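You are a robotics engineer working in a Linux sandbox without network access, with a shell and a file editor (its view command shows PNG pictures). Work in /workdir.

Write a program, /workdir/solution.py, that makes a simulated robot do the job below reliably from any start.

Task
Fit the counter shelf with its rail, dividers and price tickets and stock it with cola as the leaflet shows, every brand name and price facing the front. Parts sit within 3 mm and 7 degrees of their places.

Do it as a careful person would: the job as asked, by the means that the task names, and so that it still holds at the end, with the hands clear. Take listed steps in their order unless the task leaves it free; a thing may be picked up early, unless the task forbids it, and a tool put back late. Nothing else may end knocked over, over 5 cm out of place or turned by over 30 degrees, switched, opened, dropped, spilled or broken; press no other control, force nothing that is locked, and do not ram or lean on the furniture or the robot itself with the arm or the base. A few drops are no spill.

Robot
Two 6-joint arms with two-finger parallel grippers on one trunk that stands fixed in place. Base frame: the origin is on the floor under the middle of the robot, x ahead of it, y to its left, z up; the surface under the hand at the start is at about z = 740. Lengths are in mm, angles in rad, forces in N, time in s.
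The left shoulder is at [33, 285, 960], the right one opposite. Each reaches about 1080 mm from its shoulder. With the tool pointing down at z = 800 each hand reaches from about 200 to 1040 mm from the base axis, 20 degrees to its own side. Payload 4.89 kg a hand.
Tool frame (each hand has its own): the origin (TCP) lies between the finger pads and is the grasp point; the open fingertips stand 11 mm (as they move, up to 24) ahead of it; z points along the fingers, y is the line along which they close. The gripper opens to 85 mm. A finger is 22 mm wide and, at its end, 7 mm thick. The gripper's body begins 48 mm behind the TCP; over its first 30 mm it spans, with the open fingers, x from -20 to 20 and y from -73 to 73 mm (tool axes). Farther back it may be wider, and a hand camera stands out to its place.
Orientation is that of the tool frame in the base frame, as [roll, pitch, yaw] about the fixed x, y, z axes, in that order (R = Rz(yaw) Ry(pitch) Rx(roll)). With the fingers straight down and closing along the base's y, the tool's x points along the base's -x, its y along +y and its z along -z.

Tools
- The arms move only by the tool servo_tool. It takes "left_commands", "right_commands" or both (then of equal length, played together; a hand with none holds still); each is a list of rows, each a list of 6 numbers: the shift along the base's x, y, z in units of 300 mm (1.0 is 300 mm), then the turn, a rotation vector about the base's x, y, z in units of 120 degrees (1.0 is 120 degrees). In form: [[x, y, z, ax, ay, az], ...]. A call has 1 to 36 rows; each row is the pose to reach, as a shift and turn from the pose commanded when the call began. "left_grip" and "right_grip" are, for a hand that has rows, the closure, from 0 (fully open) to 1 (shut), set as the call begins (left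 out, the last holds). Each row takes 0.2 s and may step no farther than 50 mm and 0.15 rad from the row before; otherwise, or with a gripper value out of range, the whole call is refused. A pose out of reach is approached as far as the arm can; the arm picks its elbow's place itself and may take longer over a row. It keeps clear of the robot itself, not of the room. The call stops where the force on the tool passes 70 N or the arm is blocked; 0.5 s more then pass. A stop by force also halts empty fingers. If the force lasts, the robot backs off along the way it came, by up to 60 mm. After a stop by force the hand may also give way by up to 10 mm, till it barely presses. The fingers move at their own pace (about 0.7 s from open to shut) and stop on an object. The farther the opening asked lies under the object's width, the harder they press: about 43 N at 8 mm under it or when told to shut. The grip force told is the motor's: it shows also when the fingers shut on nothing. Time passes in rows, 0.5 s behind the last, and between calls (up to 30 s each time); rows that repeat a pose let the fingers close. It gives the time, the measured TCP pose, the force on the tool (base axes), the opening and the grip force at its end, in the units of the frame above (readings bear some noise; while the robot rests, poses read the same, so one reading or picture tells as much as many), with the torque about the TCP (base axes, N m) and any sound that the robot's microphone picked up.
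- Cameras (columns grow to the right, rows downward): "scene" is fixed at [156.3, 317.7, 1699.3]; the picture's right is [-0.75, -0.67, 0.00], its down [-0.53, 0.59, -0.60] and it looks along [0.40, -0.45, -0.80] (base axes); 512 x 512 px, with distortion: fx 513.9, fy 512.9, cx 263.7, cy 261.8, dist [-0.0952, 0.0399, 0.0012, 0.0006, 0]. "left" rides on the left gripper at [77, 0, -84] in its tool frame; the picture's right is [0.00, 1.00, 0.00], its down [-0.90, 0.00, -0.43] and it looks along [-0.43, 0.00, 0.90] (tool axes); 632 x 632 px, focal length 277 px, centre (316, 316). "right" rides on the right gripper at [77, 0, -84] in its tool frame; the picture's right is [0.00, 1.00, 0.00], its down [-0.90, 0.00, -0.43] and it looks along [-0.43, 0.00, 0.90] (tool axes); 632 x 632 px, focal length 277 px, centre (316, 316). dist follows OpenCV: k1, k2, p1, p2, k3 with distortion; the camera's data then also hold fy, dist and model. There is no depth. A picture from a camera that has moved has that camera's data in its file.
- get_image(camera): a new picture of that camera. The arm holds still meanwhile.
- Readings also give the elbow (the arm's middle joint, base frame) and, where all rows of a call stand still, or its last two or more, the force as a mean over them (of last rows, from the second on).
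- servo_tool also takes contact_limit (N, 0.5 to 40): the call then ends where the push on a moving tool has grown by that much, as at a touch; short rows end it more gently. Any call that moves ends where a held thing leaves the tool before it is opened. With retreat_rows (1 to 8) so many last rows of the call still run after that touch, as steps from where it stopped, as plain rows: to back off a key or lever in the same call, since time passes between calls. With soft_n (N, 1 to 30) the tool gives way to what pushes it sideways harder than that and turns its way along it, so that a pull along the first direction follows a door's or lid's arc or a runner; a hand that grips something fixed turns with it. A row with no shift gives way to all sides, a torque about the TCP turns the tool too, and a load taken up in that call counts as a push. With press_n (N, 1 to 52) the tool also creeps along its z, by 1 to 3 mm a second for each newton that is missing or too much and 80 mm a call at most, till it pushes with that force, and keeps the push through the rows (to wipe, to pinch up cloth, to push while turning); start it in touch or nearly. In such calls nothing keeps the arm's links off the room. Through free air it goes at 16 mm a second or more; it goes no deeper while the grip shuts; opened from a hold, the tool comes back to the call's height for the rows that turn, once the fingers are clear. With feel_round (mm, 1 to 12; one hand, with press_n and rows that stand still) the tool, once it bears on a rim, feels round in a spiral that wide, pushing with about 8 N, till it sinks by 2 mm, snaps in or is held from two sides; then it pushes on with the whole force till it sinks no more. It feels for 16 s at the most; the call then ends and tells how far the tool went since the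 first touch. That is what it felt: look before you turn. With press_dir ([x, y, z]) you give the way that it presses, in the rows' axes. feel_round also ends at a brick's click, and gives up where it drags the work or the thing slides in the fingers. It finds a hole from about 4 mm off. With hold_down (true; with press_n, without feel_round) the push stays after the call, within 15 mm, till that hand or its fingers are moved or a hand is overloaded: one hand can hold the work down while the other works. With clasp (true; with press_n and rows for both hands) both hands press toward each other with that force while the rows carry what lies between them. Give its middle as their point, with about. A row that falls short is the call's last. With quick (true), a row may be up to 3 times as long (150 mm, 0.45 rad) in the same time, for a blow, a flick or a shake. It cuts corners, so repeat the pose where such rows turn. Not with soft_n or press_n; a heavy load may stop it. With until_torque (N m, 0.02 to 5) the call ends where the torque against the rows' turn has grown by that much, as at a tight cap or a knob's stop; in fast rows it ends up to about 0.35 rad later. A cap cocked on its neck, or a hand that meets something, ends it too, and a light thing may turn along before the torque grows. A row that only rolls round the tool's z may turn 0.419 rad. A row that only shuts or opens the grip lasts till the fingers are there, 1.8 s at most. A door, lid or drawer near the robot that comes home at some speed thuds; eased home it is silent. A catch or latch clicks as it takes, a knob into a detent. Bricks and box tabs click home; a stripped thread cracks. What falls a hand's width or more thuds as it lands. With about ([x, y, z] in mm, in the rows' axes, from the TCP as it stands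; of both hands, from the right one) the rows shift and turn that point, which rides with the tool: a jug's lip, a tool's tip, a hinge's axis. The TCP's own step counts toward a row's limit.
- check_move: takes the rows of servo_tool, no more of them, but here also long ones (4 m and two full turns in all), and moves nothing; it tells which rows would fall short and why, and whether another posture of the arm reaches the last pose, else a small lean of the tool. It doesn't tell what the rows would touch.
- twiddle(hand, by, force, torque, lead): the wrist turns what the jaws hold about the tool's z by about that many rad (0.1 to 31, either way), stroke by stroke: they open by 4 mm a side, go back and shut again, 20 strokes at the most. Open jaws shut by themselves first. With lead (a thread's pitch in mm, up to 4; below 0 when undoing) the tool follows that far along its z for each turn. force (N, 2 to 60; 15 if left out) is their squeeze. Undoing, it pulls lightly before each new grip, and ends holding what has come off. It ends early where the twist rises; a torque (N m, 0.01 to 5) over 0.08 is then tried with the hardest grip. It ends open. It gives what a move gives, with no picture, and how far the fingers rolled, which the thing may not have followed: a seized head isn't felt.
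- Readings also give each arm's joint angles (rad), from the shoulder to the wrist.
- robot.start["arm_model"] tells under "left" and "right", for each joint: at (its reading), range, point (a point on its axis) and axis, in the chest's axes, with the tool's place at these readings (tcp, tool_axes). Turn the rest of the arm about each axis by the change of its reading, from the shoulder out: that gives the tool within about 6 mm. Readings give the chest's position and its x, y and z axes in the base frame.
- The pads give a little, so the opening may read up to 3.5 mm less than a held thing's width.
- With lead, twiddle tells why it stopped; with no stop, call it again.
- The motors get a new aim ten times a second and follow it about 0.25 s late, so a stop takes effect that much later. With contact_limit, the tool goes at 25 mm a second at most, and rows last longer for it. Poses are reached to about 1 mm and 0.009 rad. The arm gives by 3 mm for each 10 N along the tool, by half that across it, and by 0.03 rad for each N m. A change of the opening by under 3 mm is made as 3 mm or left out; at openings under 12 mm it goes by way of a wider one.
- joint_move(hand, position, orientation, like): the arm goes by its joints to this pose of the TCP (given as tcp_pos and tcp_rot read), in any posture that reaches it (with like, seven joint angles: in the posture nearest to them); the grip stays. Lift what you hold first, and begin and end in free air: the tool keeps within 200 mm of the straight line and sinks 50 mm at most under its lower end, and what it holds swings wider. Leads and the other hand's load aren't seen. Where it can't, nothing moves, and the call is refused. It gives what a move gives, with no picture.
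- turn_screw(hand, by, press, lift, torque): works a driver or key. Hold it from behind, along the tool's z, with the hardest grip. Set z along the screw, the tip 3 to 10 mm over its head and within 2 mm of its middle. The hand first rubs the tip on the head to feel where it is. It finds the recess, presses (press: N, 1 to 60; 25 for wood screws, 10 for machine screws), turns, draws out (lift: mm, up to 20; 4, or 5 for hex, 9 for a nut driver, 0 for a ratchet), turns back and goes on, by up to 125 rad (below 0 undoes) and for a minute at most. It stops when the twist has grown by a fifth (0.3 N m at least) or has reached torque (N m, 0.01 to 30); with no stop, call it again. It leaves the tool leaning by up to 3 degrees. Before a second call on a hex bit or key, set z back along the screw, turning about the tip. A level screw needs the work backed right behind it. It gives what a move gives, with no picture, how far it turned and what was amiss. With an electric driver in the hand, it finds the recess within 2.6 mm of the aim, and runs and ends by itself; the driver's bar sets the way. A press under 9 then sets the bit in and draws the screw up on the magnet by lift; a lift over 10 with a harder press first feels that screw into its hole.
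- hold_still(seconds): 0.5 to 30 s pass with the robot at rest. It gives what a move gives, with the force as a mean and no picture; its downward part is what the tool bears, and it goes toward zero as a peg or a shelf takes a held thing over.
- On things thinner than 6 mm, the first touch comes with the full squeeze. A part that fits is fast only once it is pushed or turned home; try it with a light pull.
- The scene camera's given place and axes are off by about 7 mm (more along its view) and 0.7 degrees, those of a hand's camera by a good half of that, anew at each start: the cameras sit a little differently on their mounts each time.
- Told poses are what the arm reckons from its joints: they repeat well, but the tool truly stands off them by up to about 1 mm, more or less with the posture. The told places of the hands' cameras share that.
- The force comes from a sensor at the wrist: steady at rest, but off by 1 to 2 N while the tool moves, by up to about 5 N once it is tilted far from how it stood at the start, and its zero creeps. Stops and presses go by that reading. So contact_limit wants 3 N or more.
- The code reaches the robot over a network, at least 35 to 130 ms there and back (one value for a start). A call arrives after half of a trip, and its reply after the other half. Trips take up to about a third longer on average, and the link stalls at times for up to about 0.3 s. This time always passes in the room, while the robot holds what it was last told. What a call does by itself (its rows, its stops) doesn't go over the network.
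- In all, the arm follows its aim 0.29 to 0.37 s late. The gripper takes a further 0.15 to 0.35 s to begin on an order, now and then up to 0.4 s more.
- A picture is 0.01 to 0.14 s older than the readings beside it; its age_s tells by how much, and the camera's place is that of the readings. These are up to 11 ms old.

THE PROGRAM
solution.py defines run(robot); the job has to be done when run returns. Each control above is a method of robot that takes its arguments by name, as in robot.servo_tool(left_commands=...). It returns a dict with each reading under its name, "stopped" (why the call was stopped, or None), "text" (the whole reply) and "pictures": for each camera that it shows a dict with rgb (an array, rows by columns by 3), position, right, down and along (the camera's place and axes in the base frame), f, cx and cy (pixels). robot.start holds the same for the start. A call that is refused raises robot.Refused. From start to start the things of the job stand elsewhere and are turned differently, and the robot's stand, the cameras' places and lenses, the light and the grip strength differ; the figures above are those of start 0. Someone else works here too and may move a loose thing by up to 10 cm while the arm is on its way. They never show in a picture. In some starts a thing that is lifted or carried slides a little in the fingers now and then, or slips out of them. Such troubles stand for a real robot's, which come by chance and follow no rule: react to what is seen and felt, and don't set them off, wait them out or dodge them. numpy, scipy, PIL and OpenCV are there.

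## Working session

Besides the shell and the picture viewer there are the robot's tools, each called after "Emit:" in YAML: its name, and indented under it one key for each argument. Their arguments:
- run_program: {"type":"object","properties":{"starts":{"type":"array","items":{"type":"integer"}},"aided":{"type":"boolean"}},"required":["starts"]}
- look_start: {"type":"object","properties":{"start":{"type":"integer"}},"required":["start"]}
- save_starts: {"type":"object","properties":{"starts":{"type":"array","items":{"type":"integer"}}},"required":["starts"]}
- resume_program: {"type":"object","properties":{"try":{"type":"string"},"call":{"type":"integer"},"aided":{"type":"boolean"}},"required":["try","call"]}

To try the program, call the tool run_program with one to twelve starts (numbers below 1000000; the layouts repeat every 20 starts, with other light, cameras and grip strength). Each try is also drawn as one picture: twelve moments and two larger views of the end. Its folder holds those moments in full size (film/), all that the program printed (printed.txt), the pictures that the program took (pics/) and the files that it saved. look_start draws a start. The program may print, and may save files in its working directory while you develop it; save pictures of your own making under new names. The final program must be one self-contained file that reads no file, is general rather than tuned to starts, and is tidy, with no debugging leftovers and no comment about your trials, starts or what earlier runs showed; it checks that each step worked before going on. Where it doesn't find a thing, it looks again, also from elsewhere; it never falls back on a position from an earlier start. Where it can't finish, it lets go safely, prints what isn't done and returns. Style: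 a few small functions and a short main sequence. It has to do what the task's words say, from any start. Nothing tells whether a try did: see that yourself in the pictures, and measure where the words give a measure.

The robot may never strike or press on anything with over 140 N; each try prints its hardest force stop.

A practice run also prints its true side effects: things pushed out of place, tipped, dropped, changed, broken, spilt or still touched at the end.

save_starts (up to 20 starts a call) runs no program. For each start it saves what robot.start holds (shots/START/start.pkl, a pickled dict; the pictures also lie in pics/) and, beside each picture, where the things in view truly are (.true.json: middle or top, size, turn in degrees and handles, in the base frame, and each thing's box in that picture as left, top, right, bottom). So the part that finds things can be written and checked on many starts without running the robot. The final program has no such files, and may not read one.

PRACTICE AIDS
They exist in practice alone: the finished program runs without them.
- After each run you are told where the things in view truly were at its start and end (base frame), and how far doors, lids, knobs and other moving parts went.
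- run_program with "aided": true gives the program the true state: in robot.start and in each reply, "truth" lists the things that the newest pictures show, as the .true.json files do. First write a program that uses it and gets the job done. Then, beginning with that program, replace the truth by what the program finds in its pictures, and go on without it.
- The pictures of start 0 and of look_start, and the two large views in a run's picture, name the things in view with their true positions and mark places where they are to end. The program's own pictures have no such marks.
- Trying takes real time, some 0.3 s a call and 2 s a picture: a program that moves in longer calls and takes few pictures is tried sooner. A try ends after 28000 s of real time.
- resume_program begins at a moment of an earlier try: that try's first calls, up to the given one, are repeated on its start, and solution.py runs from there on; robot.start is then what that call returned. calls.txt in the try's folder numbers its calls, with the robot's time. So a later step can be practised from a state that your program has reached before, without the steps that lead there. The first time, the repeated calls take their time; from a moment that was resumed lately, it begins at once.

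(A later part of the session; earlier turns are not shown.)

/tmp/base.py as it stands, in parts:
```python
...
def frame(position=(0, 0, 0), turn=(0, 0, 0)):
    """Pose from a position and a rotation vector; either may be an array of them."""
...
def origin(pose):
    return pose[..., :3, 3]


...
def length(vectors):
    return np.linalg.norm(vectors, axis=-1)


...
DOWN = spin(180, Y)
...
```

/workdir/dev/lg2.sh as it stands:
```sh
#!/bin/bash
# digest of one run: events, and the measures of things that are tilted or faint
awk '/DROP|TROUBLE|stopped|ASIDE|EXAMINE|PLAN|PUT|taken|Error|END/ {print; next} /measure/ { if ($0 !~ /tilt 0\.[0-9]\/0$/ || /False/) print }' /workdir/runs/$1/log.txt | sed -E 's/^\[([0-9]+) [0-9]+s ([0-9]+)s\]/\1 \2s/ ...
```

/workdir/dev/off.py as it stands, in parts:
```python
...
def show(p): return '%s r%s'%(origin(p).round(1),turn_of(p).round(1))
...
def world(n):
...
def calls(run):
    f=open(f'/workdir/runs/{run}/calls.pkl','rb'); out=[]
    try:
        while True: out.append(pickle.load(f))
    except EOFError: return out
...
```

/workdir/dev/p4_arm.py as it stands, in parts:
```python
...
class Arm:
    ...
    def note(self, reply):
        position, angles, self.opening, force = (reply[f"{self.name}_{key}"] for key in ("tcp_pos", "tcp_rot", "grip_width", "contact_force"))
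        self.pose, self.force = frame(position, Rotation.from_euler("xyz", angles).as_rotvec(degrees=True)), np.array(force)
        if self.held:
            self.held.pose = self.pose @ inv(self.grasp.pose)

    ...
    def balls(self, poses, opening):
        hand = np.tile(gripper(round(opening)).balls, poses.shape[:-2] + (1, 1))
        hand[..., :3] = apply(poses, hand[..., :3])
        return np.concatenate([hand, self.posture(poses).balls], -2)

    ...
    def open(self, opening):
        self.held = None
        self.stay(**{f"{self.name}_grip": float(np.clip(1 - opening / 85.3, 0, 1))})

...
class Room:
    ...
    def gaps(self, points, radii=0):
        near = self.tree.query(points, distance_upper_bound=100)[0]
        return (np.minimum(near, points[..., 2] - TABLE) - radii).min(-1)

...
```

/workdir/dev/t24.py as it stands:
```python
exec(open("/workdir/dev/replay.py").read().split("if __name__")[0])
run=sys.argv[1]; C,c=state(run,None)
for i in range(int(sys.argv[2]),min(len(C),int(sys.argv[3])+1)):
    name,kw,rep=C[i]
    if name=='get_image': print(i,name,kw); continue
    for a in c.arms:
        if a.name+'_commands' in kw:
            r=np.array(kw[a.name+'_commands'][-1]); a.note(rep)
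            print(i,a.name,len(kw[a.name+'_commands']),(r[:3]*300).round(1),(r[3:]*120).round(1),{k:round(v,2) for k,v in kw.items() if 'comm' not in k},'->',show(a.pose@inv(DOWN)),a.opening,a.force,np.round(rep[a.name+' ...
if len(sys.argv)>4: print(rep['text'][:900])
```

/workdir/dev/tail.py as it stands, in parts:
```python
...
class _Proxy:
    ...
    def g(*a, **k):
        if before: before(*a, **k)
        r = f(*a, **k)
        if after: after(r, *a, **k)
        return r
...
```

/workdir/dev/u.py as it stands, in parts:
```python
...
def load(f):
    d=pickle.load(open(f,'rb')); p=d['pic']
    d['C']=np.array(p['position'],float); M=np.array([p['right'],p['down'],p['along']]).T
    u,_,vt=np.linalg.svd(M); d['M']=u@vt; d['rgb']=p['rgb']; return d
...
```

```bash
cd /workdir; cat > dev/t31.py <<'EOF'
from off import *
# list the calls that fell short
for run in sys.argv[1:]:
    C=calls(run); seen=0; print('==',run)
    for i,(n,kw,r) in enumerate(C):
        if n=='servo_tool' and 'out of reach' in r['text'] and seen<4:
            seen+=1; h='left' if 'left_commands' in kw else 'right'
            p=next(c[2] for c in C[i-1::-1] if 'left_tcp_pos' in c[2])
            line=[l for l in r['text'].split('\n') if 'out of reach' in l][0]
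            tp=lambda q:frame(q[h+'_tcp_pos'],Rotation.from_euler('xyz',q[h+'_tcp_rot']).as_rotvec(degrees=True))
            print(i,h,len(kw[h+'_commands']),'from',show(tp(p)@inv(DOWN)),'by',(np.array(kw[h+'_commands'][-1])*[300,300,300,120,120,120]).round(),'->',show(tp(r)@inv(DOWN)),np.round(r[h+'_joint angles'],2),'\n     ',line[:260])
EOF
cd dev; python t31.py 018_start21 018_start23 018_start25 018_start26 018_start29 018_start30 018_start31
```

```text
== 018_start21
390 right 20 from [ 517.6 -128.6  959. ] r[-0.3 -0.2 31.1] by [  0.   0. -59.   0.  -0.  -0.] -> [ 517.9 -128.7  954.1] r[-0.3 -0.2 31.1] [ 0.32  0.18  0.    1.87  2.06  1.58 -0.22] 
      right hand out of reach, approached as far as the arm can: row 3 (row 3: the arm would meet the other arm; short by 4.0 mm and 0.0 rad)
422 right 20 from [ 518.2 -129.5  959.4] r[-0.3 -0.2 31.1] by [  0.   0. -58.   0.  -0.   0.] -> [ 518.2 -129.7  954.1] r[-0.3 -0.2 31.1] [ 0.32  0.18  0.    1.87  2.06  1.58 -0.22] 
      right hand out of reach, approached as far as the arm can: row 3 (row 3: the arm would meet the other arm; short by 4.0 mm and 0.0 rad)
454 right 20 from [ 517.3 -129.3  958.3] r[-0.3 -0.2 31.1] by [  0.   0. -60.   0.  -0.  -0.] -> [ 517.2 -129.   950.9] r[-0.3 -0.2 31.1] [ 0.32  0.19  0.    1.88  2.07  1.58 -0.22] 
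      right hand out of reach, approached as far as the arm can: row 4 (row 4: the arm would meet the other arm; short by 5.0 mm and 0.0 rad)
486 right 20 from [ 518.5 -129.3  960. ] r[-0.3 -0.2 31.1] by [  0.   0. -59.   0.  -0.   0.] -> [ 518.8 -129.4  955. ] r[-0.3 -0.2 31.1] [ 0.32  0.18  0.    1.87  2.05  1.58 -0.22] 
      right hand out of reach, approached as far as the arm can: row 3 (row 3: the arm would meet the other arm; short by 4.0 mm and 0.0 rad)
== 018_start23
== 018_start25
198 right 7 from [577.  -92.6 894.9] r[-0.3 -0.2  7.7] by [  0.   0. -19.   0.  -0.  -0.] -> [577.  -92.7 885.1] r[-0.3 -0.2  7.7] [0.35 0.42 0.   1.75 2.17 1.58 0.21] 
      right hand out of reach, approached as far as the arm can: row 5 (row 5: the arm would meet the other arm; short by 4.0 mm and 0.0 rad)
== 018_start26
416 left 20 from [ 469.4  449.2 1129.9] r[-0.1 -0.1  0.2] by [ -77. -536. -110.    0.  -30.    0.] -> [ 393.2  -78.2 1021.2] r[  0.5 -29.6   0.4] [0.92 0.2  0.   1.84 2.37 1.98 0.86] 
      left hand out of reach, approached as far as the arm can: row 20 (row 20: the arm would meet the other arm; short by 9.0 mm and 0.017 rad)
440 left 20 from [ 470.5  450.7 1130.6] r[0.1 0.2 0.3] by [ -77. -536. -110.    0.  -30.    0.] -> [ 394.   -76.9 1022.2] r[  0.5 -29.2   0.3] [0.91 0.19 0.   1.84 2.35 1.97 0.85] 
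      left hand out of reach, approached as far as the arm can: row 20 (row 20: the arm would meet the other arm; short by 9.0 mm and 0.017 rad)
465 left 1 from [ 395.1  -60.  1025.3] r[  1.  -28.9   0.2] by [ -4. -26.  -5.  -1.  -1.  -0.] -> [ 392.8  -78.  1021.8] r[  0.5 -29.8   0.2] [0.92 0.2  0.   1.84 2.37 1.98 0.86] 
      left hand out of reach, approached as far as the arm can: row 1 (row 1: the arm would meet the other arm; short by 9.0 mm and 0.017 rad)
490 left 1 from [ 395.2  -60.2 1025.6] r[  1.1 -28.3   0.3] by [ -4. -26.  -5.  -1.  -1.  -0.] -> [ 392.8  -76.2 1021.5] r[  0.7 -29.2  -0.1] [0.92 0.19 0.   1.84 2.36 1.97 0.85] 
      left hand out of reach, approached as far as the arm can: row 1 (row 1: the arm would meet the other arm; short by 10.0 mm and 0.017 rad)
== 018_start29
== 018_start30
432 right 7 from [597.7 -85.7 806.7] r[0.1 0.1 0. ] by [  0.   0. -19.   0.  -0.  -0.] -> [597.7 -85.5 798.4] r[ 0.1  0.1 -0.1] [0.34 0.59 0.   1.75 2.34 1.57 0.34] 
      right hand out of reach, approached as far as the arm can: row 5 (row 5: the arm would meet the other arm; short by 5.0 mm and 0.0 rad)
433 left 1 from [341.5 -85.  993.2] r[ -0.3 -29.9  -0.3] by [ 0.  0. 27.  0. -0.  0.] -> [341.5 -85.  993.2] r[ -0.3 -29.9  -0.3] [1.   0.19 0.   1.92 2.42 2.   0.94] 
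      left hand out of reach, approached as far as the arm can: row 1 (row 1: the arm would meet the other arm; short by 27.0 mm and 0.0 rad)
435 left 1 from [341.4 -84.9 993.2] r[ -0.3 -29.9  -0.3] by [ 0.  0. 27.  0. -0.  0.] -> [341.5 -85.  993.2] r[ -0.3 -29.9  -0.3] [1.   0.19 0.   1.92 2.42 2.   0.94] 
      left hand out of reach, approached as far as the arm can: row 1 (row 1: the arm would meet the other arm; short by 27.0 mm and 0.0 rad)
437 left 1 from [341.5 -85.  993.2] r[ -0.3 -29.9  -0.3] by [ 0.  0. 27.  0. -0.  0.] -> [341.5 -84.9 993.2] r[ -0.3 -29.9  -0.3] [1.   0.19 0.   1.92 2.42 2.   0.94] 
      left hand out of reach, approached as far as the arm can: row 1 (row 1: the arm would meet the other arm; short by 27.0 mm and 0.0 rad)
== 018_start31
499 right 7 from [597.5 -87.6 808.4] r[-0.  -0.1 -0.6] by [  0.   0. -20.  -0.   0.  -0.] -> [597.5 -87.6 808.4] r[-0.  -0.1 -0.6] [0.34 0.57 0.   1.75 2.32 1.57 0.35] 
      right hand out of reach, approached as far as the arm can: row 2 (row 2: the arm would meet the other arm; short by 6.0 mm and 0.0 rad)
500 left 1 from [342.8 -86.5 994. ] r[  0.2 -30.1  -0.2] by [ 0.  0. 27. -0.  0. -0.] -> [342.8 -86.5 994. ] r[  0.2 -30.1  -0.2] [1.01 0.2  0.   1.92 2.41 2.01 0.94] 
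      left hand out of reach, approached as far as the arm can: row 1 (row 1: the arm would meet the other arm; short by 26.0 mm and 0.0 rad)
502 left 1 from [342.8 -86.5 994. ] r[  0.2 -30.1  -0.2] by [ 0.  0. 27.  0.  0.  0.] -> [342.8 -86.5 994. ] r[  0.2 -30.1  -0.2] [1.01 0.2  0.   1.92 2.41 2.01 0.94] 
      left hand out of reach, approached as far as the arm can: row 1 (row 1: the arm would meet the other arm; short by 26.0 mm and 0.0 rad)
504 left 1 from [342.8 -86.5 994. ] r[  0.2 -30.1  -0.2] by [ 0.  0. 27. -0.  0.  0.] -> [342.8 -86.5 994.1] r[  0.2 -30.1  -0.2] [1.01 0.2  0.   1.92 2.41 2.01 0.94] 
      left hand out of reach, approached as far as the arm can: row 1 (row 1: the arm would meet the other arm; short by 26.0 mm and 0.0 rad)
```

```bash
cd /workdir/dev; cat > t32.py <<'EOF'
from off import *
# arm-to-arm gaps by the model, where the robot stopped and where it did not
rows=[]
for d in sorted(glob.glob('/workdir/runs/01[2-9]_start*')):
    run=os.path.basename(d)
    if not os.path.exists(d+'/calls.pkl'): continue
    C=calls(run)
    class R: start=C[0][2]
    arms=[Arm(R,'left'),Arm(R,'right')]; seen=set()
    for i,(n,kw,r) in enumerate(C):
        if n!='servo_tool': continue
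        for a in arms: a.note(r)
        meet='meet the other arm' in r['text']
        key=(meet,tuple((origin(arms[0].pose)//15)),tuple(origin(arms[1].pose)//15))
        if key in seen: continue
        seen.add(key)
        if length(origin(arms[0].pose-arms[1].pose))<520 or meet:
            rows.append((run,i,meet,arms[0].pose,arms[1].pose,arms[0].opening,arms[1].opening,r['left_joint angles'],r['right_joint angles'],r['left_elbow'],r['right_elbow']))
    del C
pickle.dump(rows,open('/tmp/gaps.pkl','wb')); print(len(rows),sum(r[2] for r in rows))
EOF
python t32.py; cat > t33.py <<'EOF'
from off import *
rows=pickle.load(open('/tmp/gaps.pkl','rb')); c=world(0); L,R=c.arms; out=[]
for run,i,meet,pl,pr,ol,orr,*_ in rows:
    a,b=L.balls(pl,ol),R.balls(pr,orr); g=cdist(a[:,:3],b[:,:3])-a[:,3:]-b[:,3]; k,m=np.unravel_index(g.argmin(),g.shape)
    nm=lambda k,a:'link%d'%(k-len(a)+20) if k>=len(a)-20 else 'hand'
    out.append((g.min(),meet,run,i,nm(k,a),nm(m,b),a[k].round(),b[m].round()))
out.sort(key=lambda o:o[0])
for o in out:
    if o[1] or o[0]<22: print('%.0f'%o[0],*o[1:])
print(np.histogram([o[0] for o in out if not o[1]],np.arange(-10,130,10)))
EOF
python t33.py; for r in 23 29; do ./lg2.sh 018_start$r | grep -B3 "out of reach" | cut -c1-150; done
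```

```text
2259 6
5 True 013_start1 580 link15 link1 [  67.  285. 1243.   55.] [ 105.  178. 1232.   54.]
8 False 018_start23 94 hand link3 [ 560.   42. 1147.    4.] [ 598.   -9. 1127.   54.]
8 False 018_start25 215 hand link2 [ 515.  -43. 1131.   14.] [ 529. -108. 1127.   45.]
12 False 017_start6 241 hand hand [ 584.    4. 1110.   15.] [ 551.  -17. 1094.   15.]
19 False 018_start25 739 hand hand [ 471. -110. 1061.   15.] [ 520. -101. 1052.   16.]
19 False 018_start25 907 hand hand [ 472. -110. 1062.   15.] [ 520. -102. 1051.   16.]
21 False 017_start6 240 hand hand [ 581.  -14. 1074.    4.] [ 555.  -23. 1081.    4.]
21 False 013_start4 291 link1 link13 [ 339.  -80. 1308.   54.] [ 283. -211. 1284.   70.]
21 False 018_start28 459 link1 link13 [ 291.  -80. 1309.   54.] [ 247. -218. 1310.   70.]
25 True 018_start25 198 link1 link13 [ 201.  -94. 1309.   54.] [ 178. -235. 1348.   70.]
36 True 018_start26 416 link1 link13 [ 274.  -80. 1232.   54.] [ 246. -217. 1310.   70.]
38 True 018_start21 390 link1 link13 [ 143. -131. 1310.   54.] [  92. -268. 1378.   70.]
45 True 018_start30 432 link1 link14 [ 221.  -84. 1203.   54.] [ 201. -227. 1254.   55.]
45 True 018_start31 499 link1 link14 [ 221.  -87. 1203.   54.] [ 196. -230. 1258.   55.]
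(array([  0,   2,   3,  25,  73, 278, 471, 199, 107,  47,  20,  49, 169]), array([-10,   0,  10,  20,  30,  40,  50,  60,  70,  80,  90, 100, 110, 120]))
87 486s measure divider 0.29 [683.6 36.5 839.4] r[0.3 7.4 0.1] [0.17, 0.29] 2 ERR [-0.4 0.5 1.4] yaw 0.1 tilt 7.5/8
88 492s PUT divider STILL HELD []
88 492s PLAN divider [683.6 36.5 839.4] r[0.3 7.4 0.1] ('right', 'tilts 0 7', 4.0, '[697.1 36 800 ] r[0 0 0.2]')
89 493s TROUBLE the right arm did not get there (out of reach) support 0.66
136 584s PUT divider [0.35]
136 588s PLAN divider [398.8 -1.7 778 ] r[0 0 88.9] ('right', 'tilts 0 0', 4.0, '[647.6 -186.3 800 ] r[0 0 -0.1]')
144 603s taken [398.8 -1.6 778 ] r[0 0 89.1] 0.86 4.0 ERR [-0.2 0.4 0 ] yaw 0.1 tilt 0.0/0
148 617s TROUBLE the right arm did not get there (out of reach) support 0.86
149 618s TROUBLE the right arm did not get there (out of reach) support 0.86
167 672s PLAN divider [631.7 -186.2 870.6] r[-0.2 0 -0.2] ('right', 'tilts 0 0', 4.0, '[647.7 -186.1 800 ] r[0 0 -0]')
169 684s TROUBLE the right arm did not get there (out of reach) support 0.76
--
218 878s measure divider 0.43 [630 -186 836.2] r[0.2 12.4 0.2] [0.14, 0.43] 2 ERR [1 -0 1.2] yaw 0.3 tilt 12.4/13
220 887s PUT divider STILL HELD []
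220 888s PLAN divider [630 -186 836.2] r[0.2 12.4 0.2] ('right', 'tilts 0 12', 4.0, '[647.8 -186.2 800 ] r[0 0 -0.1]')
221 890s TROUBLE the right arm did not get there (out of reach) support 0.70
```

```bash
cd /workdir/dev; ./lg2.sh 018_start23 210 | sed -n '4,60p'; python t24.py 018_start23 78 92 | cut -c1-220
```

```text
72 451s PLAN divider [496.7 -70.3 778 ] r[0 0 94] ('right', 'tilts 0 0', 4.0, '[697 35.9 800 ] r[0 0 0]')
80 465s taken [496.4 -71.1 778 ] r[0 0 94.1] 0.86 4.0 ERR [-0.6 -1.1 0 ] yaw 0.1 tilt 0.0/0
87 486s measure divider 0.29 [683.6 36.5 839.4] r[0.3 7.4 0.1] [0.17, 0.29] 2 ERR [-0.4 0.5 1.4] yaw 0.1 tilt 7.5/8
88 492s PUT divider STILL HELD []
88 492s PLAN divider [683.6 36.5 839.4] r[0.3 7.4 0.1] ('right', 'tilts 0 7', 4.0, '[697.1 36 800 ] r[0 0 0.2]')
89 493s TROUBLE the right arm did not get there (out of reach) support 0.66
105 536s measure divider 0.46 [484.3 -60.8 776 ] r[-0 -0 89.4] [0.14, 0.44, 0.03, 0.46] 6 ERR [5.3 0.2 -2 ] yaw 0.4 tilt 0.0/11
105 537s measure yellow ticket 0.54 [471.8 -299.3 776 ] r[-90 0.8 -0.8] [0.5, 0.51, 0.5, 0.54] lead 0 6 ERR [-0.2 0.7 3 ] yaw 0.0 tilt 90.0/0
105 537s PLAN divider [684.4 36.3 840.4] r[0.2 7.3 0 ] ('right', 'tilts 0 7', 4.0, '[697.3 36.3 800 ] r[0 0 0.1]')
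111 555s measure divider 0.27 [686.1 36.8 858.9] r[-0 -0 0] [0.27, 0.28] 2 ERR [0.1 -0.2 -0.1] yaw 0.0 tilt 0.0/1
127 584s PUT divider [0.39]
127 588s PLAN divider [484.3 -60.8 776 ] r[-0 -0 89.4] ('right', 'tilts 0 0', 4.0, '[697.5 -49.9 800 ] r[-0 -0 -180]')
135 603s taken [484.9 -61.2 776 ] r[-0 -0 89.3] 0.84 4.0 ERR [-0.1 -0.2 -2 ] yaw 0.3 tilt 0.0/0
142 629s measure divider 0.35 [681.8 -49.1 841.1] r[10.6 0.1 179.6] [0.22, 0.35] 2 ERR [-1.2 -0.1 2.1] yaw -0.1 tilt 6.8/7
143 636s PUT divider STILL HELD []
143 637s PLAN divider [681.8 -49.1 841.1] r[10.6 0.1 179.6] ('right', 'tilts 0 6', 4.0, '[697.1 -50.1 800 ] r[-0 -0 -179.9]')
149 648s measure divider 0.29 [686.2 -50.6 858 ] r[-0.1 -0.1 179.9] [0.29, 0.28] 2 ERR [0.2 0.4 1 ] yaw -0.1 tilt 0.1/1
165 679s PUT divider [0.28]
165 681s PLAN divider [508.1 -252.5 778 ] r[-0 0 -90.4] ('right', 'tilts 0 0', 4.0, '[697.5 -136.1 800 ] r[-0 -0 -179.9]')
170 690s TROUBLE a divider has moved support 0.75
215 788s measure yellow ticket 0.55 [510.7 -303.9 768 ] r[-90 -3.2 3.2] [0.0, 0.31, 0.0, 0.55] lead 2 14 ERR [-0.3 -2.9 -5 ] yaw 1.1 tilt 90.0/0
215 791s PLAN divider [543.6 -250.8 778 ] r[0 0 -86.5] ('right', 'tilts 0 0', 4.0, '[697.3 -135.9 800 ] r[-0 -0 -179.9]')
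222 817s taken [543.3 -250.4 778 ] r[0 0 -86.5] 0.84 4.0 ERR [-0.7 0.6 0 ] yaw 0.5 tilt 0.0/0
242 867s PUT divider [0.55]
242 871s PLAN can [842.6 -251.5 807 ] r[0 0 -32.8] ('right', 'tilts 0 0', 53.0, '[727.1 -93 837 ] r[0 0 0]')
250 885s taken [842.6 -251.4 807 ] r[0 0 -32.8] 0.74 52.8 ERR [-0.4 -0.4 0 ] yaw -0.8 tilt 0.0/0
265 922s PUT can [0.18]
265 922s PLAN can [729.7 -290.6 807 ] r[0 -0 -19.9] ('right', 'tilts 0 0', 53.0, '[727.8 -179 837 ] r[0 0 0.1]')
273 934s taken [729.9 -290.5 807 ] r[0 -0 -19.9] 0.64 52.8 ERR [-0.1 -0.5 0 ] yaw -0.9 tilt 0.0/0
291 970s PUT can [0.32]
291 973s PLAN bottle [872.9 141.8 838 ] r[0 -0 -134.6] ('left', 'tilts 0 0', 30.0, '[727.4 -7.3 868 ] r[0 0 0.1]')
300 990s taken [873.1 142.1 838 ] r[0 -0 -134.6] 0.38 31.2 ERR [0.1 0.1 -0 ] yaw 0.4 tilt 0.0/0
320 1035s PUT bottle [0.64]
320 1036s PLAN bottle [830.9 239.6 838 ] r[0 -0 48.7] ('left', 'tilts 0 0', 30.0, '[727.2 78.8 868 ] r[0 0 0.1]')
327 1048s taken [831.7 240.1 838 ] r[0 -0 48.7] 0.51 31.2 ERR [-0.3 0.1 0 ] yaw -2.3 tilt 0.0/0
333 1060s measure bottle 0.33 [714.9 78.9 947.1] r[0.3 0.3 0.6] [0.33, 0.32] lead 17 2 ERR [-1.1 -1.1 -0.9] yaw -2.4 tilt 0.4/1
344 1082s PUT bottle [0.47]
344 1083s PLAN can [523.2 -401.7 807 ] r[-0 -0 -134.9] ('right', 'tilts 0 0', 53.0, '[667.6 -93.1 837 ] r[0 0 0.1]')
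353 1101s taken [523.2 -402.1 807 ] r[-0 -0 -134.9] 0.63 52.8 ERR [0.2 -0.1 0 ] yaw -0.9 tilt 0.0/0
370 1140s PUT can [0.47]
370 1140s PLAN can [777.4 -476.3 807 ] r[0 0 -109.7] ('right', 'tilts 0 0', 53.0, '[667.3 -179.2 837 ] r[0 0 0]')
378 1153s taken [777.2 -476.9 807 ] r[0 0 -109.7] 0.66 52.8 ERR [0.2 -0.9 0 ] yaw -1.7 tilt 0.0/0
394 1189s PUT can [0.36]
394 1189s PLAN bottle [564.9 387.9 838 ] r[0 0 177.9] ('left', 'tilts 0 0', 30.0, '[667.4 -7.3 868 ] r[0 0 0]')
404 1206s taken [565 388.5 838 ] r[0 0 177.9] 0.46 31.2 ERR [0 0.5 0 ] yaw -1.1 tilt 0.0/0
424 1248s PUT bottle [0.62]
424 1248s PLAN bottle [844.8 363.2 838 ] r[-0 -0 84.8] ('left', 'tilts 0 0', 30.0, '[667.1 78.6 868 ] r[0 0 0]')
431 1260s taken [845.5 363.9 838 ] r[-0 -0 84.8] 0.50 31.2 ERR [-0.5 -0.1 0 ] yaw -2.2 tilt 0.0/0
450 1298s PUT bottle [0.2]
450 1298s EXAMINE yellow ticket
465 1327s measure yellow ticket 0.53 [512.1 -303.7 768 ] r[-90 0.3 -0.3] [0.51, 0.53, 0.53, 0.51] lead 0 3 ERR [1.1 -2.7 -5 ] yaw -3.4 tilt 90.0/0
465 1327s PLAN yellow ticket [512.1 -303.7 768 ] r[-90 0.3 -0.3] None
465 1327s PLAN yellow ticket [512.1 -303.7 768 ] r[-90 0.3 -0.3] None
465 1327s PLAN yellow ticket [512.1 -303.7 768 ] r[-90 0.3 -0.3] None
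465 1327s PLAN DRAG False [512.1 -303.7 768 ] r[-90 0.3 -0.3]
465 1327s EXAMINE yellow ticket
481 1360s measure yellow ticket 0.56 [509.8 -302 768 ] r[-90 -2.9 2.9] [0.57, 0.47, 0.56, 0.56] lead 0 3 ERR [-1.2 -1 -5 ] yaw 0.7 tilt 90.0/0
78 right 1 [ -0.3  -0.8 -25. ] [-0.   0.   0.1] {} -> [496.6 -71.7 844. ] r[ 0.1 -0.1 93.8] 18.8 [0.  0.5 0. ]  
79 right 16 [  0.   0. -45.] [ 0. -0.  0.] {'contact_limit': 6} -> [496.7 -71.7 799.1] r[ 0.1 -0.1 93.8] 18.8 [0.3 0.1 0.6]  
80 right 3 [0. 0. 0.] [0. 0. 0.] {'right_grip': 1.0} -> [496.7 -71.7 799.2] r[ 0.1 -0.1 93.8] 4.0 [0.5 0.3 0.6]  
81 right 1 [ 0.  0. 25.] [0. 0. 0.] {} -> [496.7 -71.6 824.1] r[ 0.1 -0.1 93.9] 4.0 [ 0.7  0.4 -0.6]  
82 right 7 [97.2 55.1 80. ] [  0.   -0.  -48.5] {} -> [593.6 -15.8 904.7] r[ 0.1  0.1 45.7] 4.0 [-0.1  0.5 -1. ]  
83 right 7 [91.4 51.9  0. ] [ -0.    0.  -45.6] {} -> [685.4  36.2 903.9] r[ 0.2  0.1 -0.1] 4.0 [ 0.1  0.7 -0.8]  
84 right 1 [  0.   0. -25.] [-0.  0. -0.] {} -> [687.   36.1 884.3] r[0.3 0.2 0. ] 4.0 [3.9 0.5 8.1]  
85 left 12 [ 181.6 -282.   -86.3] [ -9.8 -12.8 -74.5] {} -> [ 650.9  167.5 1043.7] r[-10.  -12.5 -74.5] 85.2 [ 0.1  0.8 -1.7]  
86 get_image {'camera': 'left'}
87 get_image {'camera': 'right'}
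88 left 12 [-181.6  282.    86.3] [ 9.8 12.8 74.5] {} -> [ 468.8  450.6 1130.2] r[-0.4  0.1  0.2] 85.2 [ 0.6 -0.4 -0.2]  
89 right 1 [ 0.   0.  18.6] [-0. -0.  0.] {} -> [684.8  35.7 897. ] r[0.1 0.1 0. ] 4.0 [-0.2  0.4 -1.4]  
90 right 1 [  2.2   0.4 -12.7] [-0. -0.  0.] {} -> [687.7  36.  885.3] r[0.2 0.1 0. ] 4.0 [0.2 0.2 0. ]  
91 left 3 [0. 0. 0.] [-0.  0.  0.] {'left_grip': 0.0} -> [ 469.2  450.2 1130.2] r[-0.3  0.1 -0. ] 85.2 [ 0.4 -0.1 -0.3]  
92 left 5 [ -46.7 -121.6   23.5] [ 0. -0.  0.] {} -> [ 422.3  328.4 1153. ] r[-0.1  0.1  0. ] 85.2 [-0.2  0.5 -0.6]  
```

```bash
cd /workdir/dev; python t24.py 018_start29 143 150 | cut -c1-220; python t24.py 018_start29 168 171 | cut -c1-220;  python t24.py 018_start29 219 225 | cut -c1-220; ./lg2.sh 018_start29 210 | sed -n '11,32p'
```

```text
143 right 16 [  0.  -0. -45.] [-0.  0.  0.] {'contact_limit': 6} -> [397.7 -43.9 799.5] r[-0.1  0.1 88.8] 18.2 [-0.5 -0.2  0.6]  
144 right 3 [0. 0. 0.] [0. 0. 0.] {'right_grip': 1.0} -> [397.6 -43.9 799.5] r[-0.1  0.1 89. ] 4.0 [ 0.  -0.1  0.4]  
145 right 1 [ 0.  0. 25.] [ 0. -0.  0.] {} -> [397.9 -43.7 824.2] r[-0.1  0.1 89. ] 4.0 [-0.3  0.6 -0.9]  
146 right 7 [104.2 -76.1  80. ] [  0.    0.  -47.6] {} -> [ 501.8 -120.4  904.2] r[-0.   0.3 41.5] 4.0 [-0.2  0.2 -1.3]  
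147 right 6 [ 91.2 -66.6   0. ] [ -0.    0.  -41.6] {} -> [ 593.3 -186.6  903.9] r[-0.2  0.1  0.2] 4.0 [-1.1  0.  -1.2]  
148 right 1 [  0.   0. -25.] [ 0. -0.  0.] {} -> [ 597.4 -186.5  891.4] r[-0.3 -0.8  0.2] 4.3 [ 6.2 -0.4 24.3]  
149 right 1 [-3.8  0.2 13. ] [ 0. -0.  0.] {} -> [ 589.7 -186.   892. ] r[-0.2  0.  -0.2] 4.0 [ 0.1 -0.1 -0.6]  
150 left 3 [0. 0. 0.] [ 0. -0.  0.] {'left_grip': 0.0} -> [ 469.3  449.7 1129. ] r[ 0.   0.1 -0.2] 85.1 [-0.5  0.2  0.7]  
168 right 1 [ 4.  -0.1  0. ] [-0.  0.  0.] {} -> [ 593.6 -187.   892. ] r[-0.2  0.  -0.3] 4.0 [-1.  -0.2 -0.9]  
169 right 1 [  0.    0.  -12.6] [ 0. -0.  0.] {} -> [ 595.6 -186.1  889.9] r[-0.2 -0.4 -0.3] 4.0 [ 1.8 -1.6 19.6]  
170 right 1 [-1.9 -0.   2.1] [ 0. -0.  0.] {} -> [ 595.  -186.5  889.8] r[-0.3 -1.1 -0.3] 4.0 [ 5.7 -1.3 16. ]  
171 left 3 [0. 0. 0.] [-0.  0.  0.] {'left_grip': 0.0} -> [ 469.2  449.8 1129.6] r[-0.3  0.2  0. ] 85.1 [-0.6 -0.3  0.5]  
219 left 1 [ 0.   0.  22.7] [-0.  0.  0.] {} -> [ 545.7  -30.7 1019.9] r[-15.5 -27.  -58.5] 85.1 [-0.8 -0.2  0.8]  
220 left 17 [-76.8 480.9 110. ] [15.7 27.2 58.6] {} -> [ 469.3  449.6 1129.8] r[-0.   0.1 -0.1] 85.1 [-1.  -0.2  0.3]  
221 right 1 [ 0.   0.  13.2] [-0. -0.  0.] {} -> [ 589.9 -185.8  880.6] r[0.2 1.1 0.2] 4.0 [ 0.2  0.  -0.9]  
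222 right 1 [ 3.7 -0.4 -1.2] [-0.2 -1.1 -0.3] {} -> [ 593.6 -186.7  879.7] r[-0.2  0.1  0.2] 4.0 [-0.3  0.7 -0.8]  
223 left 3 [0. 0. 0.] [-0.  0.  0.] {'left_grip': 0.0} -> [ 469.9  449.3 1129.6] r[ 0.1  0.1 -0.1] 85.1 [-0.3 -0.5  0.4]  
224 left 5 [ -44.4 -122.5   28.6] [-0. -0. -0.] {} -> [ 425.6  327.1 1158.4] r[ 0.2 -0.  -0.1] 85.1 [-0.4  0.3  0.3]  
225 get_image {'camera': 'left'}
144 603s taken [398.8 -1.6 778 ] r[0 0 89.1] 0.86 4.0 ERR [-0.2 0.4 0 ] yaw 0.1 tilt 0.0/0
148 617s TROUBLE the right arm did not get there (out of reach) support 0.86
149 618s TROUBLE the right arm did not get there (out of reach) support 0.86
167 672s PLAN divider [631.7 -186.2 870.6] r[-0.2 0 -0.2] ('right', 'tilts 0 0', 4.0, '[647.7 -186.1 800 ] r[0 0 -0]')
169 684s TROUBLE the right arm did not get there (out of reach) support 0.76
187 746s measure rail 0.66 [581.1 -99 792.5] r[-0 0 -0] [0.75, 0.75, 0.66, 0.66] 7 ERR [-0.9 -0 0.5] yaw -0.0 tilt 0.0/1
187 748s PLAN divider [637.4 -186.8 869.2] r[-0.3 -1.1 -0.3] ('right', 'tilts 1 0', 4.0, '[647.7 -186.3 800 ] r[0 0 -0]')
193 775s measure divider False [635.4 -186 861.7] r[0.3 0.2 0.1] [0.15, 0.12] 2 ERR [6.4 -0 23.7] yaw 0.1 tilt 0.4/10
193 775s TROUBLE the divider does not show in the hand support 0.36
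212 850s measure rail 0.72 [581.3 -98.9 792.5] r[-0 0 -0.1] [0.76, 0.77, 0.72, 0.72] 7 ERR [0.3 0.1 0.5] yaw -0.1 tilt 0.0/1
212 852s PLAN divider [635.4 -186 861.7] r[0.3 0.2 0.1] ('right', 'tilts 0 0', 4.0, '[647.6 -186.2 800 ] r[0 0 -0.1]')
218 878s measure divider 0.43 [630 -186 836.2] r[0.2 12.4 0.2] [0.14, 0.43] 2 ERR [1 -0 1.2] yaw 0.3 tilt 12.4/13
220 887s PUT divider STILL HELD []
220 888s PLAN divider [630 -186 836.2] r[0.2 12.4 0.2] ('right', 'tilts 0 12', 4.0, '[647.8 -186.2 800 ] r[0 0 -0.1]')
221 890s TROUBLE the right arm did not get there (out of reach) support 0.70
239 942s PLAN divider [629.4 -187.3 836.4] r[-0.2 12.4 0.2] ('right', 'tilts 0 12', 4.0, '[647.8 -186.2 800 ] r[0 0 -0]')
258 989s PUT divider [0.05]
258 991s PLAN can [772.7 -277.9 807 ] r[0 -0 70.8] ('right', 'tilts 0 0', 53.0, '[677.6 -143.1 837 ] r[0 0 -0.1]')
266 1004s taken [772.3 -276.2 807 ] r[0 -0 70.8] 0.62 52.8 ERR [0.3 0.8 0 ] yaw 1.8 tilt 0.0/0
281 1039s PUT can [0.27]
281 1040s PLAN can [675.9 -340.4 807 ] r[-0 -0 -82.8] ('right', 'tilts 0 0', 53.0, '[677.3 -229 837 ] r[0 0 -0.1]')
289 1051s taken [675 -340 807] r[-0 -0 -82.8] 0.64 52.5 ERR [0 0 0] yaw -1.8 tilt 0.0/0
```

```bash
cd /workdir/dev; ./lg2.sh 018_start23 210 | sed -n '61,200p' | grep -v "yellow ticket" | cut -c1-200 | head -50; grep SURVEYED ../runs/018_start23/log.txt | sed -E 's/SURVEYED.*\] ([0-9]+ things)/SURVEYED \1/'; echo; grep SURVEYED ../runs/018_start26/log.txt | sed -E 's/SURVEYED.*\] ([0-9]+ things)/SURVEYED \1/'
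```

```text
481 1361s PLAN DRAG False [509.8 -302 768 ] r[-90 -2.9 2.9]
528 1472s PLAN can [727.1 -92.8 837 ] r[-0 0 -45.7] None
528 1477s PLAN can [727.1 -92.8 837 ] r[-0 0 -45.7] ('right', 'tilts 0 0', 53.0, '[710.3 -416.4 807 ] r[-0 -0 -90]')
535 1506s taken [726.8 -92.8 837 ] r[-0 0 -45.7] 0.61 52.4 ERR [-0.2 0.2 -0 ] yaw -44.7 tilt 0.0/0
547 1544s ASIDE can
547 1553s PLAN can [697.9 -415.6 832.4] r[-0 -0.1 -47.2] None
547 1553s PLAN can [697.9 -415.6 832.4] r[-0 -0.1 -47.2] ('right', 'tilts 0 0', 53.0, '[650.3 -446.4 807 ] r[0 0 -30]')
564 1591s ASIDE can
564 1692s PLAN can [650.7 -446 807 ] r[0 -0 -28.9] None
564 1694s PLAN can [650.7 -446 807 ] r[0 -0 -28.9] ('right', 'tilts 0 0', 53.0, '[590.3 -476.4 807 ] r[0 0 0]')
572 1725s taken [650.8 -446.2 807 ] r[0 -0 -28.9] 0.75 52.8 ERR [-0.2 -0.2 0 ] yaw -0.9 tilt 0.0/0
592 1760s ASIDE can
592 1845s PLAN can [591.3 -476.5 807 ] r[0 -0 1.8] None
592 1847s PLAN can [591.3 -476.5 807 ] r[0 -0 1.8] ('right', 'tilts 0 0', 53.0, '[500.3 -476.4 807 ] r[0 0 -30]')
600 1880s taken [591.3 -476.1 807 ] r[0 -0 1.8] 0.71 52.8 ERR [0.3 0.9 0 ] yaw 1.8 tilt 0.0/0
618 1914s ASIDE can
618 1995s PLAN can [501.4 -476.5 807 ] r[0 -0 -28] None
618 1996s PLAN can [501.4 -476.5 807 ] r[0 -0 -28] ('right', 'tilts 0 0', 53.0, '[710.3 -476.4 807 ] r[0 0 30]')
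626 2026s taken [501.5 -476.7 807 ] r[0 -0 -28] 0.66 52.8 ERR [0.5 0.3 0 ] yaw 0.0 tilt 0.0/0
644 2055s ASIDE can
644 2169s PLAN can [711.2 -475.5 807 ] r[-0 -0 30.2] None
644 2171s PLAN can [711.2 -475.5 807 ] r[-0 -0 30.2] ('right', 'tilts 0 0', 53.0, '[740.3 -446.4 807 ] r[0 0 -30]')
652 2200s taken [711.1 -475.7 807 ] r[-0 -0 30.2] 0.71 52.8 ERR [0.1 0.3 0 ] yaw -0.8 tilt 0.0/0
670 2232s ASIDE can
670 2335s PLAN can [741.2 -445.6 807 ] r[0 0 -29] None
670 2337s PLAN can [741.2 -445.6 807 ] r[0 0 -29] ('right', 'tilts 0 0', 53.0, '[740.3 -386.4 807 ] r[0 0 30]')
678 2372s taken [741.6 -445.9 807 ] r[0 0 -29] 0.73 52.8 ERR [0.6 0.1 0 ] yaw -0.0 tilt 0.0/0
695 2404s ASIDE can
695 2521s PLAN can [739.4 -386.8 807 ] r[0 -0 29] None
695 2523s PLAN can [739.4 -386.8 807 ] r[0 -0 29] ('right', 'tilts 0 0', 53.0, '[800.3 -416.4 807 ] r[0 0 90]')
703 2556s taken [739.6 -387.1 807 ] r[0 -0 29] 0.73 52.8 ERR [-0.4 -0.1 0 ] yaw -1.0 tilt 0.0/1
710 2571s measure can 0.46 [788.8 -415.5 832.4] r[-0.1 0.1 92.9] [0.46, 0.46] lead 22 2 ERR [-0.2 1.5 0.4] yaw 1.9 tilt 0.1/1
720 2587s ASIDE can
735 2616s PLAN DRAG False [509.7 -301.9 768 ] r[-90 -2.8 2.8]
751 2647s PLAN DRAG False [512.2 -302.9 768 ] r[-90 0.5 -0.5]
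809 2764s PLAN DRAG False [509.8 -302 768 ] r[-90 -3 3]
825 2793s PLAN DRAG False [512.6 -303.7 768 ] r[-90 0.1 -0.1]
883 2911s PLAN DRAG False [509.8 -299.7 768 ] r[-90 -1.6 1.6]
899 2941s PLAN DRAG False [512.1 -302.2 768 ] r[-90 1.5 -1.5]
957 3062s PLAN DRAG False [509.9 -299.2 768 ] r[-90 -1.5 1.5]
982 3108s taken [510.8 -300.4 773 ] r[-0 -0 3.5] 0.81 55.9 ERR [-0.2 -0.4 0 ] yaw 0.5 tilt 0.0/0
1001 3146s PLAN green ticket [504.7 -206.3 773 ] r[-0 -0 3.4] ('right', 'tilts 0 0', 56.0, '[598.4 -135.8 771 ] r[0 0 0.1]')
1009 3160s taken [504.9 -206.1 773 ] r[-0 -0 3.4] 0.81 55.9 ERR [-0.1 -0.1 0 ] yaw 0.4 tilt 0.0/0
1027 3194s PUT green ticket [0.33]
1074 3297s END
[43 79s 375s] SURVEYED 14 things [9.0, 9.0, 9.0, 9.0, 9.0, 9.0, 9.0, 9.0, 9.0, 9.0, 9.0, 9.0, 9.0, 9.0]
[105 212s 537s] SURVEYED 14 things [0.27, 9.0, 9.0, 9.0, 9.0, 9.0, 9.0, 9.0, 9.0, 9.0, 9.0, 9.0, 9.0, 9.0]
[215 407s 789s] SURVEYED 14 things [0.14, 0.42, 0.34, 9.0, 9.0, 9.0, 9.0, 9.0, 9.0, 9.0, 9.0, 9.0, 9.0, 9.0]
[528 1027s 1465s] SURVEYED 14 things [0.35, 0.35, 0.25, 0.31, 6.54, 0.45, 0.72, 0.53, 0.34, 0.25, 0.66, 0.2, 9.0, 9.0]
[795 1721s 2730s] SURVEYED 14 things [0.21, 0.31, 0.16, 0.31, 9.0, 0.44, 0.7, 0.53, 0.4, 0.28, 0.65, 0.2, 9.0, 9.0]
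[869 1885s 2876s] SURVEYED 14 things [0.22, 0.22, 0.37, 0.33, 9.0, 0.48, 0.72, 0.53, 0.36, 0.27, 0.64, 0.23, 9.0, 9.0]
[943 2049s 3026s] SURVEYED 14 things [0.36, 0.34, 0.31, 0.4, 9.0, 0.45, 0.67, 0.53, 0.38, 0.27, 0.64, 0.24, 9.0, 9.0]
[1072 2307s 3285s] SURVEYED 14 things [0.4, 0.29, 0.23, 0.33, 9.0, 0.47, 0.69, 0.71, 0.38, 0.27, 0.62, 0.23, 0.16, 0.21]

[43 78s 356s] SURVEYED 14 things [9.0, 9.0, 9.0, 9.0, 9.0, 9.0, 9.0, 9.0, 9.0, 9.0, 9.0, 9.0, 9.0, 9.0]
[438 831s 1226s] SURVEYED 14 things [0.25, 0.21, 0.14, 0.2, 0.47, 0.56, 0.53, 0.44, 0.57, 0.78, 0.41, 0.3, 0.28, 9.0]
[462 889s 1310s] SURVEYED 14 things [0.19, 0.18, 0.13, 0.2, 0.39, 0.45, 3.81, 0.58, 0.51, 0.68, 0.33, 0.3, 0.22, 9.0]
[487 948s 1388s] SURVEYED 14 things [0.28, 0.18, 0.11, 0.2, 0.46, 0.49, 3.81, 0.83, 0.42, 0.81, 0.37, 0.3, 0.26, 9.0]
[512 1001s 1455s] SURVEYED 14 things [0.2, 0.26, 0.13, 0.2, 0.37, 0.38, 3.81, 0.83, 0.3, 0.71, 0.33, 0.3, 0.17, 9.0]
[537 1053s 1527s] SURVEYED 14 things [0.29, 5.13, 0.22, 0.2, 0.8, 0.25, 3.81, 0.83, 0.44, 0.57, 0.32, 0.27, 0.21, 9.0]
[562 1108s 1616s] SURVEYED 14 things [0.24, 0.22, 0.17, 0.2, 1.34, 0.47, 3.81, 0.83, 0.46, 0.81, 0.38, 0.13, 0.29, 9.0]
[587 1170s 1697s] SURVEYED 14 things [0.2, 0.15, 0.1, 0.2, 0.49, 0.47, 4.08, 0.83, 0.48, 0.79, 0.41, 0.27, 0.27, 9.0]
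[611 1222s 1772s] SURVEYED 14 things [0.25, 0.21, 0.06, 0.2, 0.33, 0.35, 4.08, 1.52, 0.48, 0.61, 0.3, 0.24, 0.25, 9.0]
[635 1274s 1847s] SURVEYED 14 things [0.27, 0.16, 0.12, 0.2, 0.5, 0.52, 4.08, 1.52, 0.48, 0.74, 0.38, 0.29, 0.27, 9.0]
```

```bash
cd /workdir/dev; for r in 21 24 28 31; do echo == $r; grep -B9 "not where it was put" ../runs/018_start$r/log.txt | grep -v "^--" | sed -E 's/^\[([0-9]+) [0-9]+s ([0-9]+)s\]/\1/; s/\[ +/[/g; s/ +/ /g; s/\. / /g; s/\.\]/]/g' | cut -c1-190; done
```

```text
== 21
277 measure bottle 0.37 [579.3 129 868 ] r[0 0 1] [0.37, 0.35, 0.37, 0.37] lead 11 2 ERR [0.3 -0 -0 ] yaw -1.0 tilt 0.0/0
277 PUT bottle [0.49]
277 PLAN can [340.8 -279.4 807 ] r[0 0 106.1] ('right', 'tilts 0 0', 53.0, '[517.8 -42.8 837 ] r[0 0 -0]')
285 taken [339.9 -278.8 807 ] r[0 0 106.1] 0.71 52.8 ERR [-1.1 1.2 0 ] yaw -0.9 tilt 0.0/0
293 measure can 0.54 [507.5 -42.2 916.7] r[0 -0.6 1.2] [0.54, 0.58] lead 24 2 ERR [2.5 -0.2 -0.3] yaw -0.8 tilt 0.6/0
293 shelf [527.6 0.3 740 ] r[0 0 -0] 0.75 ERR [0.6 0.3 0 ] yaw -0.0 tilt 0.0/0
297 line_up [-0.8 0.1 -0.6] [0.1 0.4 -0.3] -> [-0.3 -0.2 0.1] [-0.1 -0.1 0.2] 1
304 shelf [527.5 0.2 740 ] r[0 0 -0] 0.77 ERR [0.5 0.2 0 ] yaw -0.0 tilt 0.0/0
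304 measure can 0.60 [515.6 -41.6 837 ] r[0 0 -0] [0.65, 0.64, 0.6, 0.6] lead 15 2 ERR [0.6 0.4 0 ] yaw -0.0 tilt 0.0/0
304 TROUBLE the can is not where it was put support 0.67
== 24
339 measure can 0.60 [715.7 7.9 837 ] r[0 0 1] [0.64, 0.65, 0.6, 0.59] lead 17 2 ERR [0.7 0.9 0 ] yaw 1.0 tilt 0.0/0
339 PUT can [0.63]
339 PLAN can [907.1 -298.9 807 ] r[0 -0 177.6] ('right', 'tilts 0 0', 53.0, '[717.6 -78.5 837 ] r[0 0 -0]')
348 taken [905.8 -298.8 807 ] r[0 -0 177.6] 0.66 52.8 ERR [-1.2 0.2 0 ] yaw -0.4 tilt 0.0/0
354 measure can 0.53 [705.3 -78.5 916.8] r[-0.2 -0.7 -0.2] [0.53, 0.58] lead 21 2 ERR [2.3 -0.5 -0.2] yaw -1.2 tilt 0.7/0
354 shelf [727.2 50.3 740 ] r[0 0 -0] 0.86 ERR [0.2 0.3 0 ] yaw -0.0 tilt 0.0/0
359 line_up [-0.7 -0.1 -0.2] [0.2 0.7 0.1] -> [0.4 -0.2 0.3] [0.3 -0.1 0.1] 2
365 shelf [727.4 50.4 740 ] r[0 0 -0] 0.83 ERR [0.4 0.4 0 ] yaw -0.0 tilt 0.0/0
365 measure can 0.61 [715.7 -77.3 837 ] r[0 0 1.8] [0.65, 0.67, 0.61, 0.61] lead 10 2 ERR [0.7 0.7 0 ] yaw 0.8 tilt 0.0/0
365 TROUBLE the can is not where it was put support 0.69
== 28
200 measure can 0.58 [728 6.2 837 ] r[0 -0 -3.9] [0.62, 0.62, 0.58, 0.58] lead 15 2 ERR [1 0.2 0 ] yaw -1.9 tilt 0.0/0
200 PUT can [0.57]
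200 PLAN can [588.2 -225.2 807 ] r[-0 -0 10.8] ('right', 'tilts 0 0', 53.0, '[727.9 -79 837 ] r[0 0 0.1]')
208 taken [588.8 -224.9 807 ] r[-0 -0 10.8] 0.65 52.9 ERR [0.8 -0.9 -0 ] yaw -0.2 tilt 0.0/1
214 measure can 0.55 [717.4 -78.1 916.1] r[-0 0.1 -0.2] [0.55, 0.56] lead 33 2 ERR [2.4 -0.1 -1.9] yaw -0.2 tilt 0.1/1
214 shelf [677.1 50.7 740 ] r[0 0 0.1] 0.67 ERR [0.1 0.7 0 ] yaw 0.1 tilt 0.0/0
219 line_up [0.3 -0.6 0.5] [0 -0.1 0.3] -> [0.2 -0.5 0.4] [0 -0.1 -0.2] 2
225 shelf [677.2 50.2 740 ] r[0 0 0.1] 0.75 ERR [0.2 0.2 0 ] yaw 0.1 tilt 0.0/0
225 measure can 0.56 [726.2 -77.5 837 ] r[0 -0 -0.1] [0.6, 0.6, 0.56, 0.56] lead 14 2 ERR [1.2 0.5 0 ] yaw -0.1 tilt 0.0/0
225 TROUBLE the can is not where it was put support 0.64
270 leaflet [946.8 -34.1 740 ] r[0 0 1.9] 0.88
270 SURVEYED [677.1 50.1 740 ] r[0 0 0] ['[0.3 3.5 -2.7] r[-0.1 0.2 0.2]', '[-2.9 -2.2 -2.8] r[-0 -0 -0.1]'] 14 things [0.23, 0.19, 0.04, 0.21, 0.42, 0.96, 9.0, 9.0, 9.0, 9.0, 9.0, 9.0, 9.0,
270 PLAN can [725.2 -77.4 837 ] r[0 -0 -1.2] ('right', 'tilts 0 0', 53.0, '[727.6 -78.8 837 ] r[0 0 0]')
277 taken [725.5 -76.8 837 ] r[0 -0 -1.2] 0.60 52.4 ERR [0.5 0.2 0 ] yaw -1.2 tilt 0.0/1
283 measure can 0.56 [714.7 -78.1 917.8] r[-0.4 -0 0.8] [0.56, 0.57] lead 26 2 ERR [-0.3 0.9 0.8] yaw -0.2 tilt 0.4/1
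283 shelf [677.1 50 740 ] r[0 0 0] 0.84 ERR [0.1 0 0 ] yaw 0.0 tilt 0.0/0
288 line_up [0.7 0.1 -0.3] [0.4 -0 0.2] -> [-0.2 0.6 0.3] [-0.4 -0.3 -0.3] 2
294 shelf [677 50 740] r[0 0 0] 0.84 ERR [-0 0 0] yaw 0.0 tilt 0.0/0
294 measure can 0.63 [729.7 -79.5 837 ] r[-0 -0 0] [0.65, 0.63, 0.62, 0.63] lead 17 2 ERR [0.7 0.5 0 ] yaw 0.0 tilt 0.0/0
294 TROUBLE the can is not where it was put support 0.70
== 31
226 measure can 0.58 [727.9 -128.8 837 ] r[0 0 -0.1] [0.58, 0.58, 0.58, 0.57] lead 15 2 ERR [0.9 -0.8 0 ] yaw -0.1 tilt 0.0/0
226 PUT can [0.28]
226 PLAN bottle [842.5 75.4 838 ] r[0 -0 -2.1] ('left', 'tilts 0 0', 30.0, '[727.9 42.3 868 ] r[0 0 -0.1]')
235 taken [843 75.3 838 ] r[0 -0 -2.1] 0.46 30.1 ERR [1 -0.7 0 ] yaw -0.1 tilt 0.0/0
243 measure bottle 0.26 [716.8 41.7 947 ] r[-0.1 -0.2 -3 ] [0.26, 0.29] lead 16 2 ERR [0.8 -1.3 -1 ] yaw -3.0 tilt 0.2/0
243 shelf [677.1 -0.6 740 ] r[0 0 -0] 0.75 ERR [0.1 -0.6 0 ] yaw -0.0 tilt 0.0/0
248 line_up [-0.8 0.5 0.8] [0.1 0.3 0.1] -> [0 0 0.2] [0.1 0.2 0.1] 2
254 shelf [677.3 -0.7 740 ] r[0 0 0] 0.79 ERR [0.3 -0.7 0 ] yaw 0.0 tilt 0.0/0
254 measure bottle 0.36 [724.8 41.8 868 ] r[0 0 4] [0.34, 0.34, 0.36, 0.36] lead 11 2 ERR [0.8 -0.2 -0 ] yaw 1.0 tilt 0.0/0
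254 TROUBLE the bottle is not where it was put support 0.50
```

```bash
cd /workdir/dev; cat ev.py; cat replay.py | head -40; free -m | head -2; du -sh ../runs; df -h /workdir | tail -1
```

```text
exec(open("/workdir/dev/replay.py").read().split("if __name__")[0])
RUNS=['012_start1','013_start4','014_start0','014_start3','014_start5','014_start7']
def mounts(run,c):
    l=[l for l in open(f'/workdir/runs/{run}/log.txt') if 'SURVEYED' in l][0]
    for a,m in zip(c.arms,re.findall(r"'\[(.*?)\] r\[(.*?)\]'",l)): a.mount=frame(*[list(map(float,x.split())) for x in m])
def scenes(run,step=1,most=200):
    """(view, things from the truth)"""
    C,c=state(run,None); mounts(run,c); k=0
    for i,(name,kw,rep) in enumerate(C):
        if name!='get_image':
            for a in c.arms: a.note(rep); a.aim=a.pose
            continue
        a=c.arms[kw['camera']=='right']; k+=1
        if a.balance is not None and k%step: continue
        if k>most: return
        _P.n=i; v=View(rep['pictures'][a.name],a,a.parts()[:1]+c.other(a).parts()); W=[]
        for t in rep.get('truth',[]):
            kk=kind(t)
            if kk=='counter': W.append(Thing(SHELF,tpose(t))); W[-1].name=kk
            elif kk in KD and t['tilt']<2: W.append(Thing(KD[kk].shape,tpose(t),KD[kk])); W[-1].name=kk
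            elif kk=='slotted': W.append(Thing(RACK,frame([*t['centre'][:2],740],UP*(t['yaw']+90)))); W[-1].name=kk
        yield v,W
exec(open("/workdir/dev/off.py").read())
exec(open('/workdir/dev/tail.py').read()); _LOGFILE='/dev/stdout'
def _log(*a): print('[%d %.0fs]'%(_P.n if _P else 0,time.time()-_T0),*a,flush=True)
class Refused(Exception): pass
def state(run,ns):
    """A counter with the views of the given calls."""
    global _P
    C=calls(run); r=type('R',(),dict(start=C[0][2],Refused=Refused))(); _P=_Proxy(r,False); c=Counter(_P); return C,c
def views_of(C,c,ns):
    out=[]
    for i,(name,kw,rep) in enumerate(C[:max(ns)+1]):
        if name=='get_image':
            if i in ns:
                a=c.arms[kw['camera']=='right']; _P.n=i; out.append(View(rep['pictures'][a.name],a,a.parts()[:1]+c.other(a).parts()))
                for t in rep.get('truth',[]):
                    _P.truth=[u for u in _P.truth if not(u['name']==t['name'] and length(np.subtract(u['centre'],t['centre']))<10)]+[t]
        else:
            for a in c.arms: a.note(rep); a.aim=a.pose
    return out
def offline_survey(run,n=None):
    global tour
    C,c=state(run,None); ns=[i for i,x in enumerate(C) if x[0]=='get_image']
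    if n is None:
        hs=[C[i][1]['camera'] for i in ns]; ch=[k for k in range(1,len(hs)) if hs[k]!=hs[k-1]]+[len(hs)]*4; n=(ch[1],min(ch[3],ch[2]+4))
    V=views_of(C,c,ns[:n[1]]); parts=[V[:n[0]],V[n[0]:]]
    tour=lambda *a: parts.pop(0)
    survey(c); return C,c,V
if __name__=='__main__':
    for r in sys.argv[1:]: offline_survey(r)
               total        used        free      shared  buff/cache   available
Mem:            3984         345        3656          13         213        3639
6.8G	../runs
/dev/vda        252G  8.3G   73G  11% /
```

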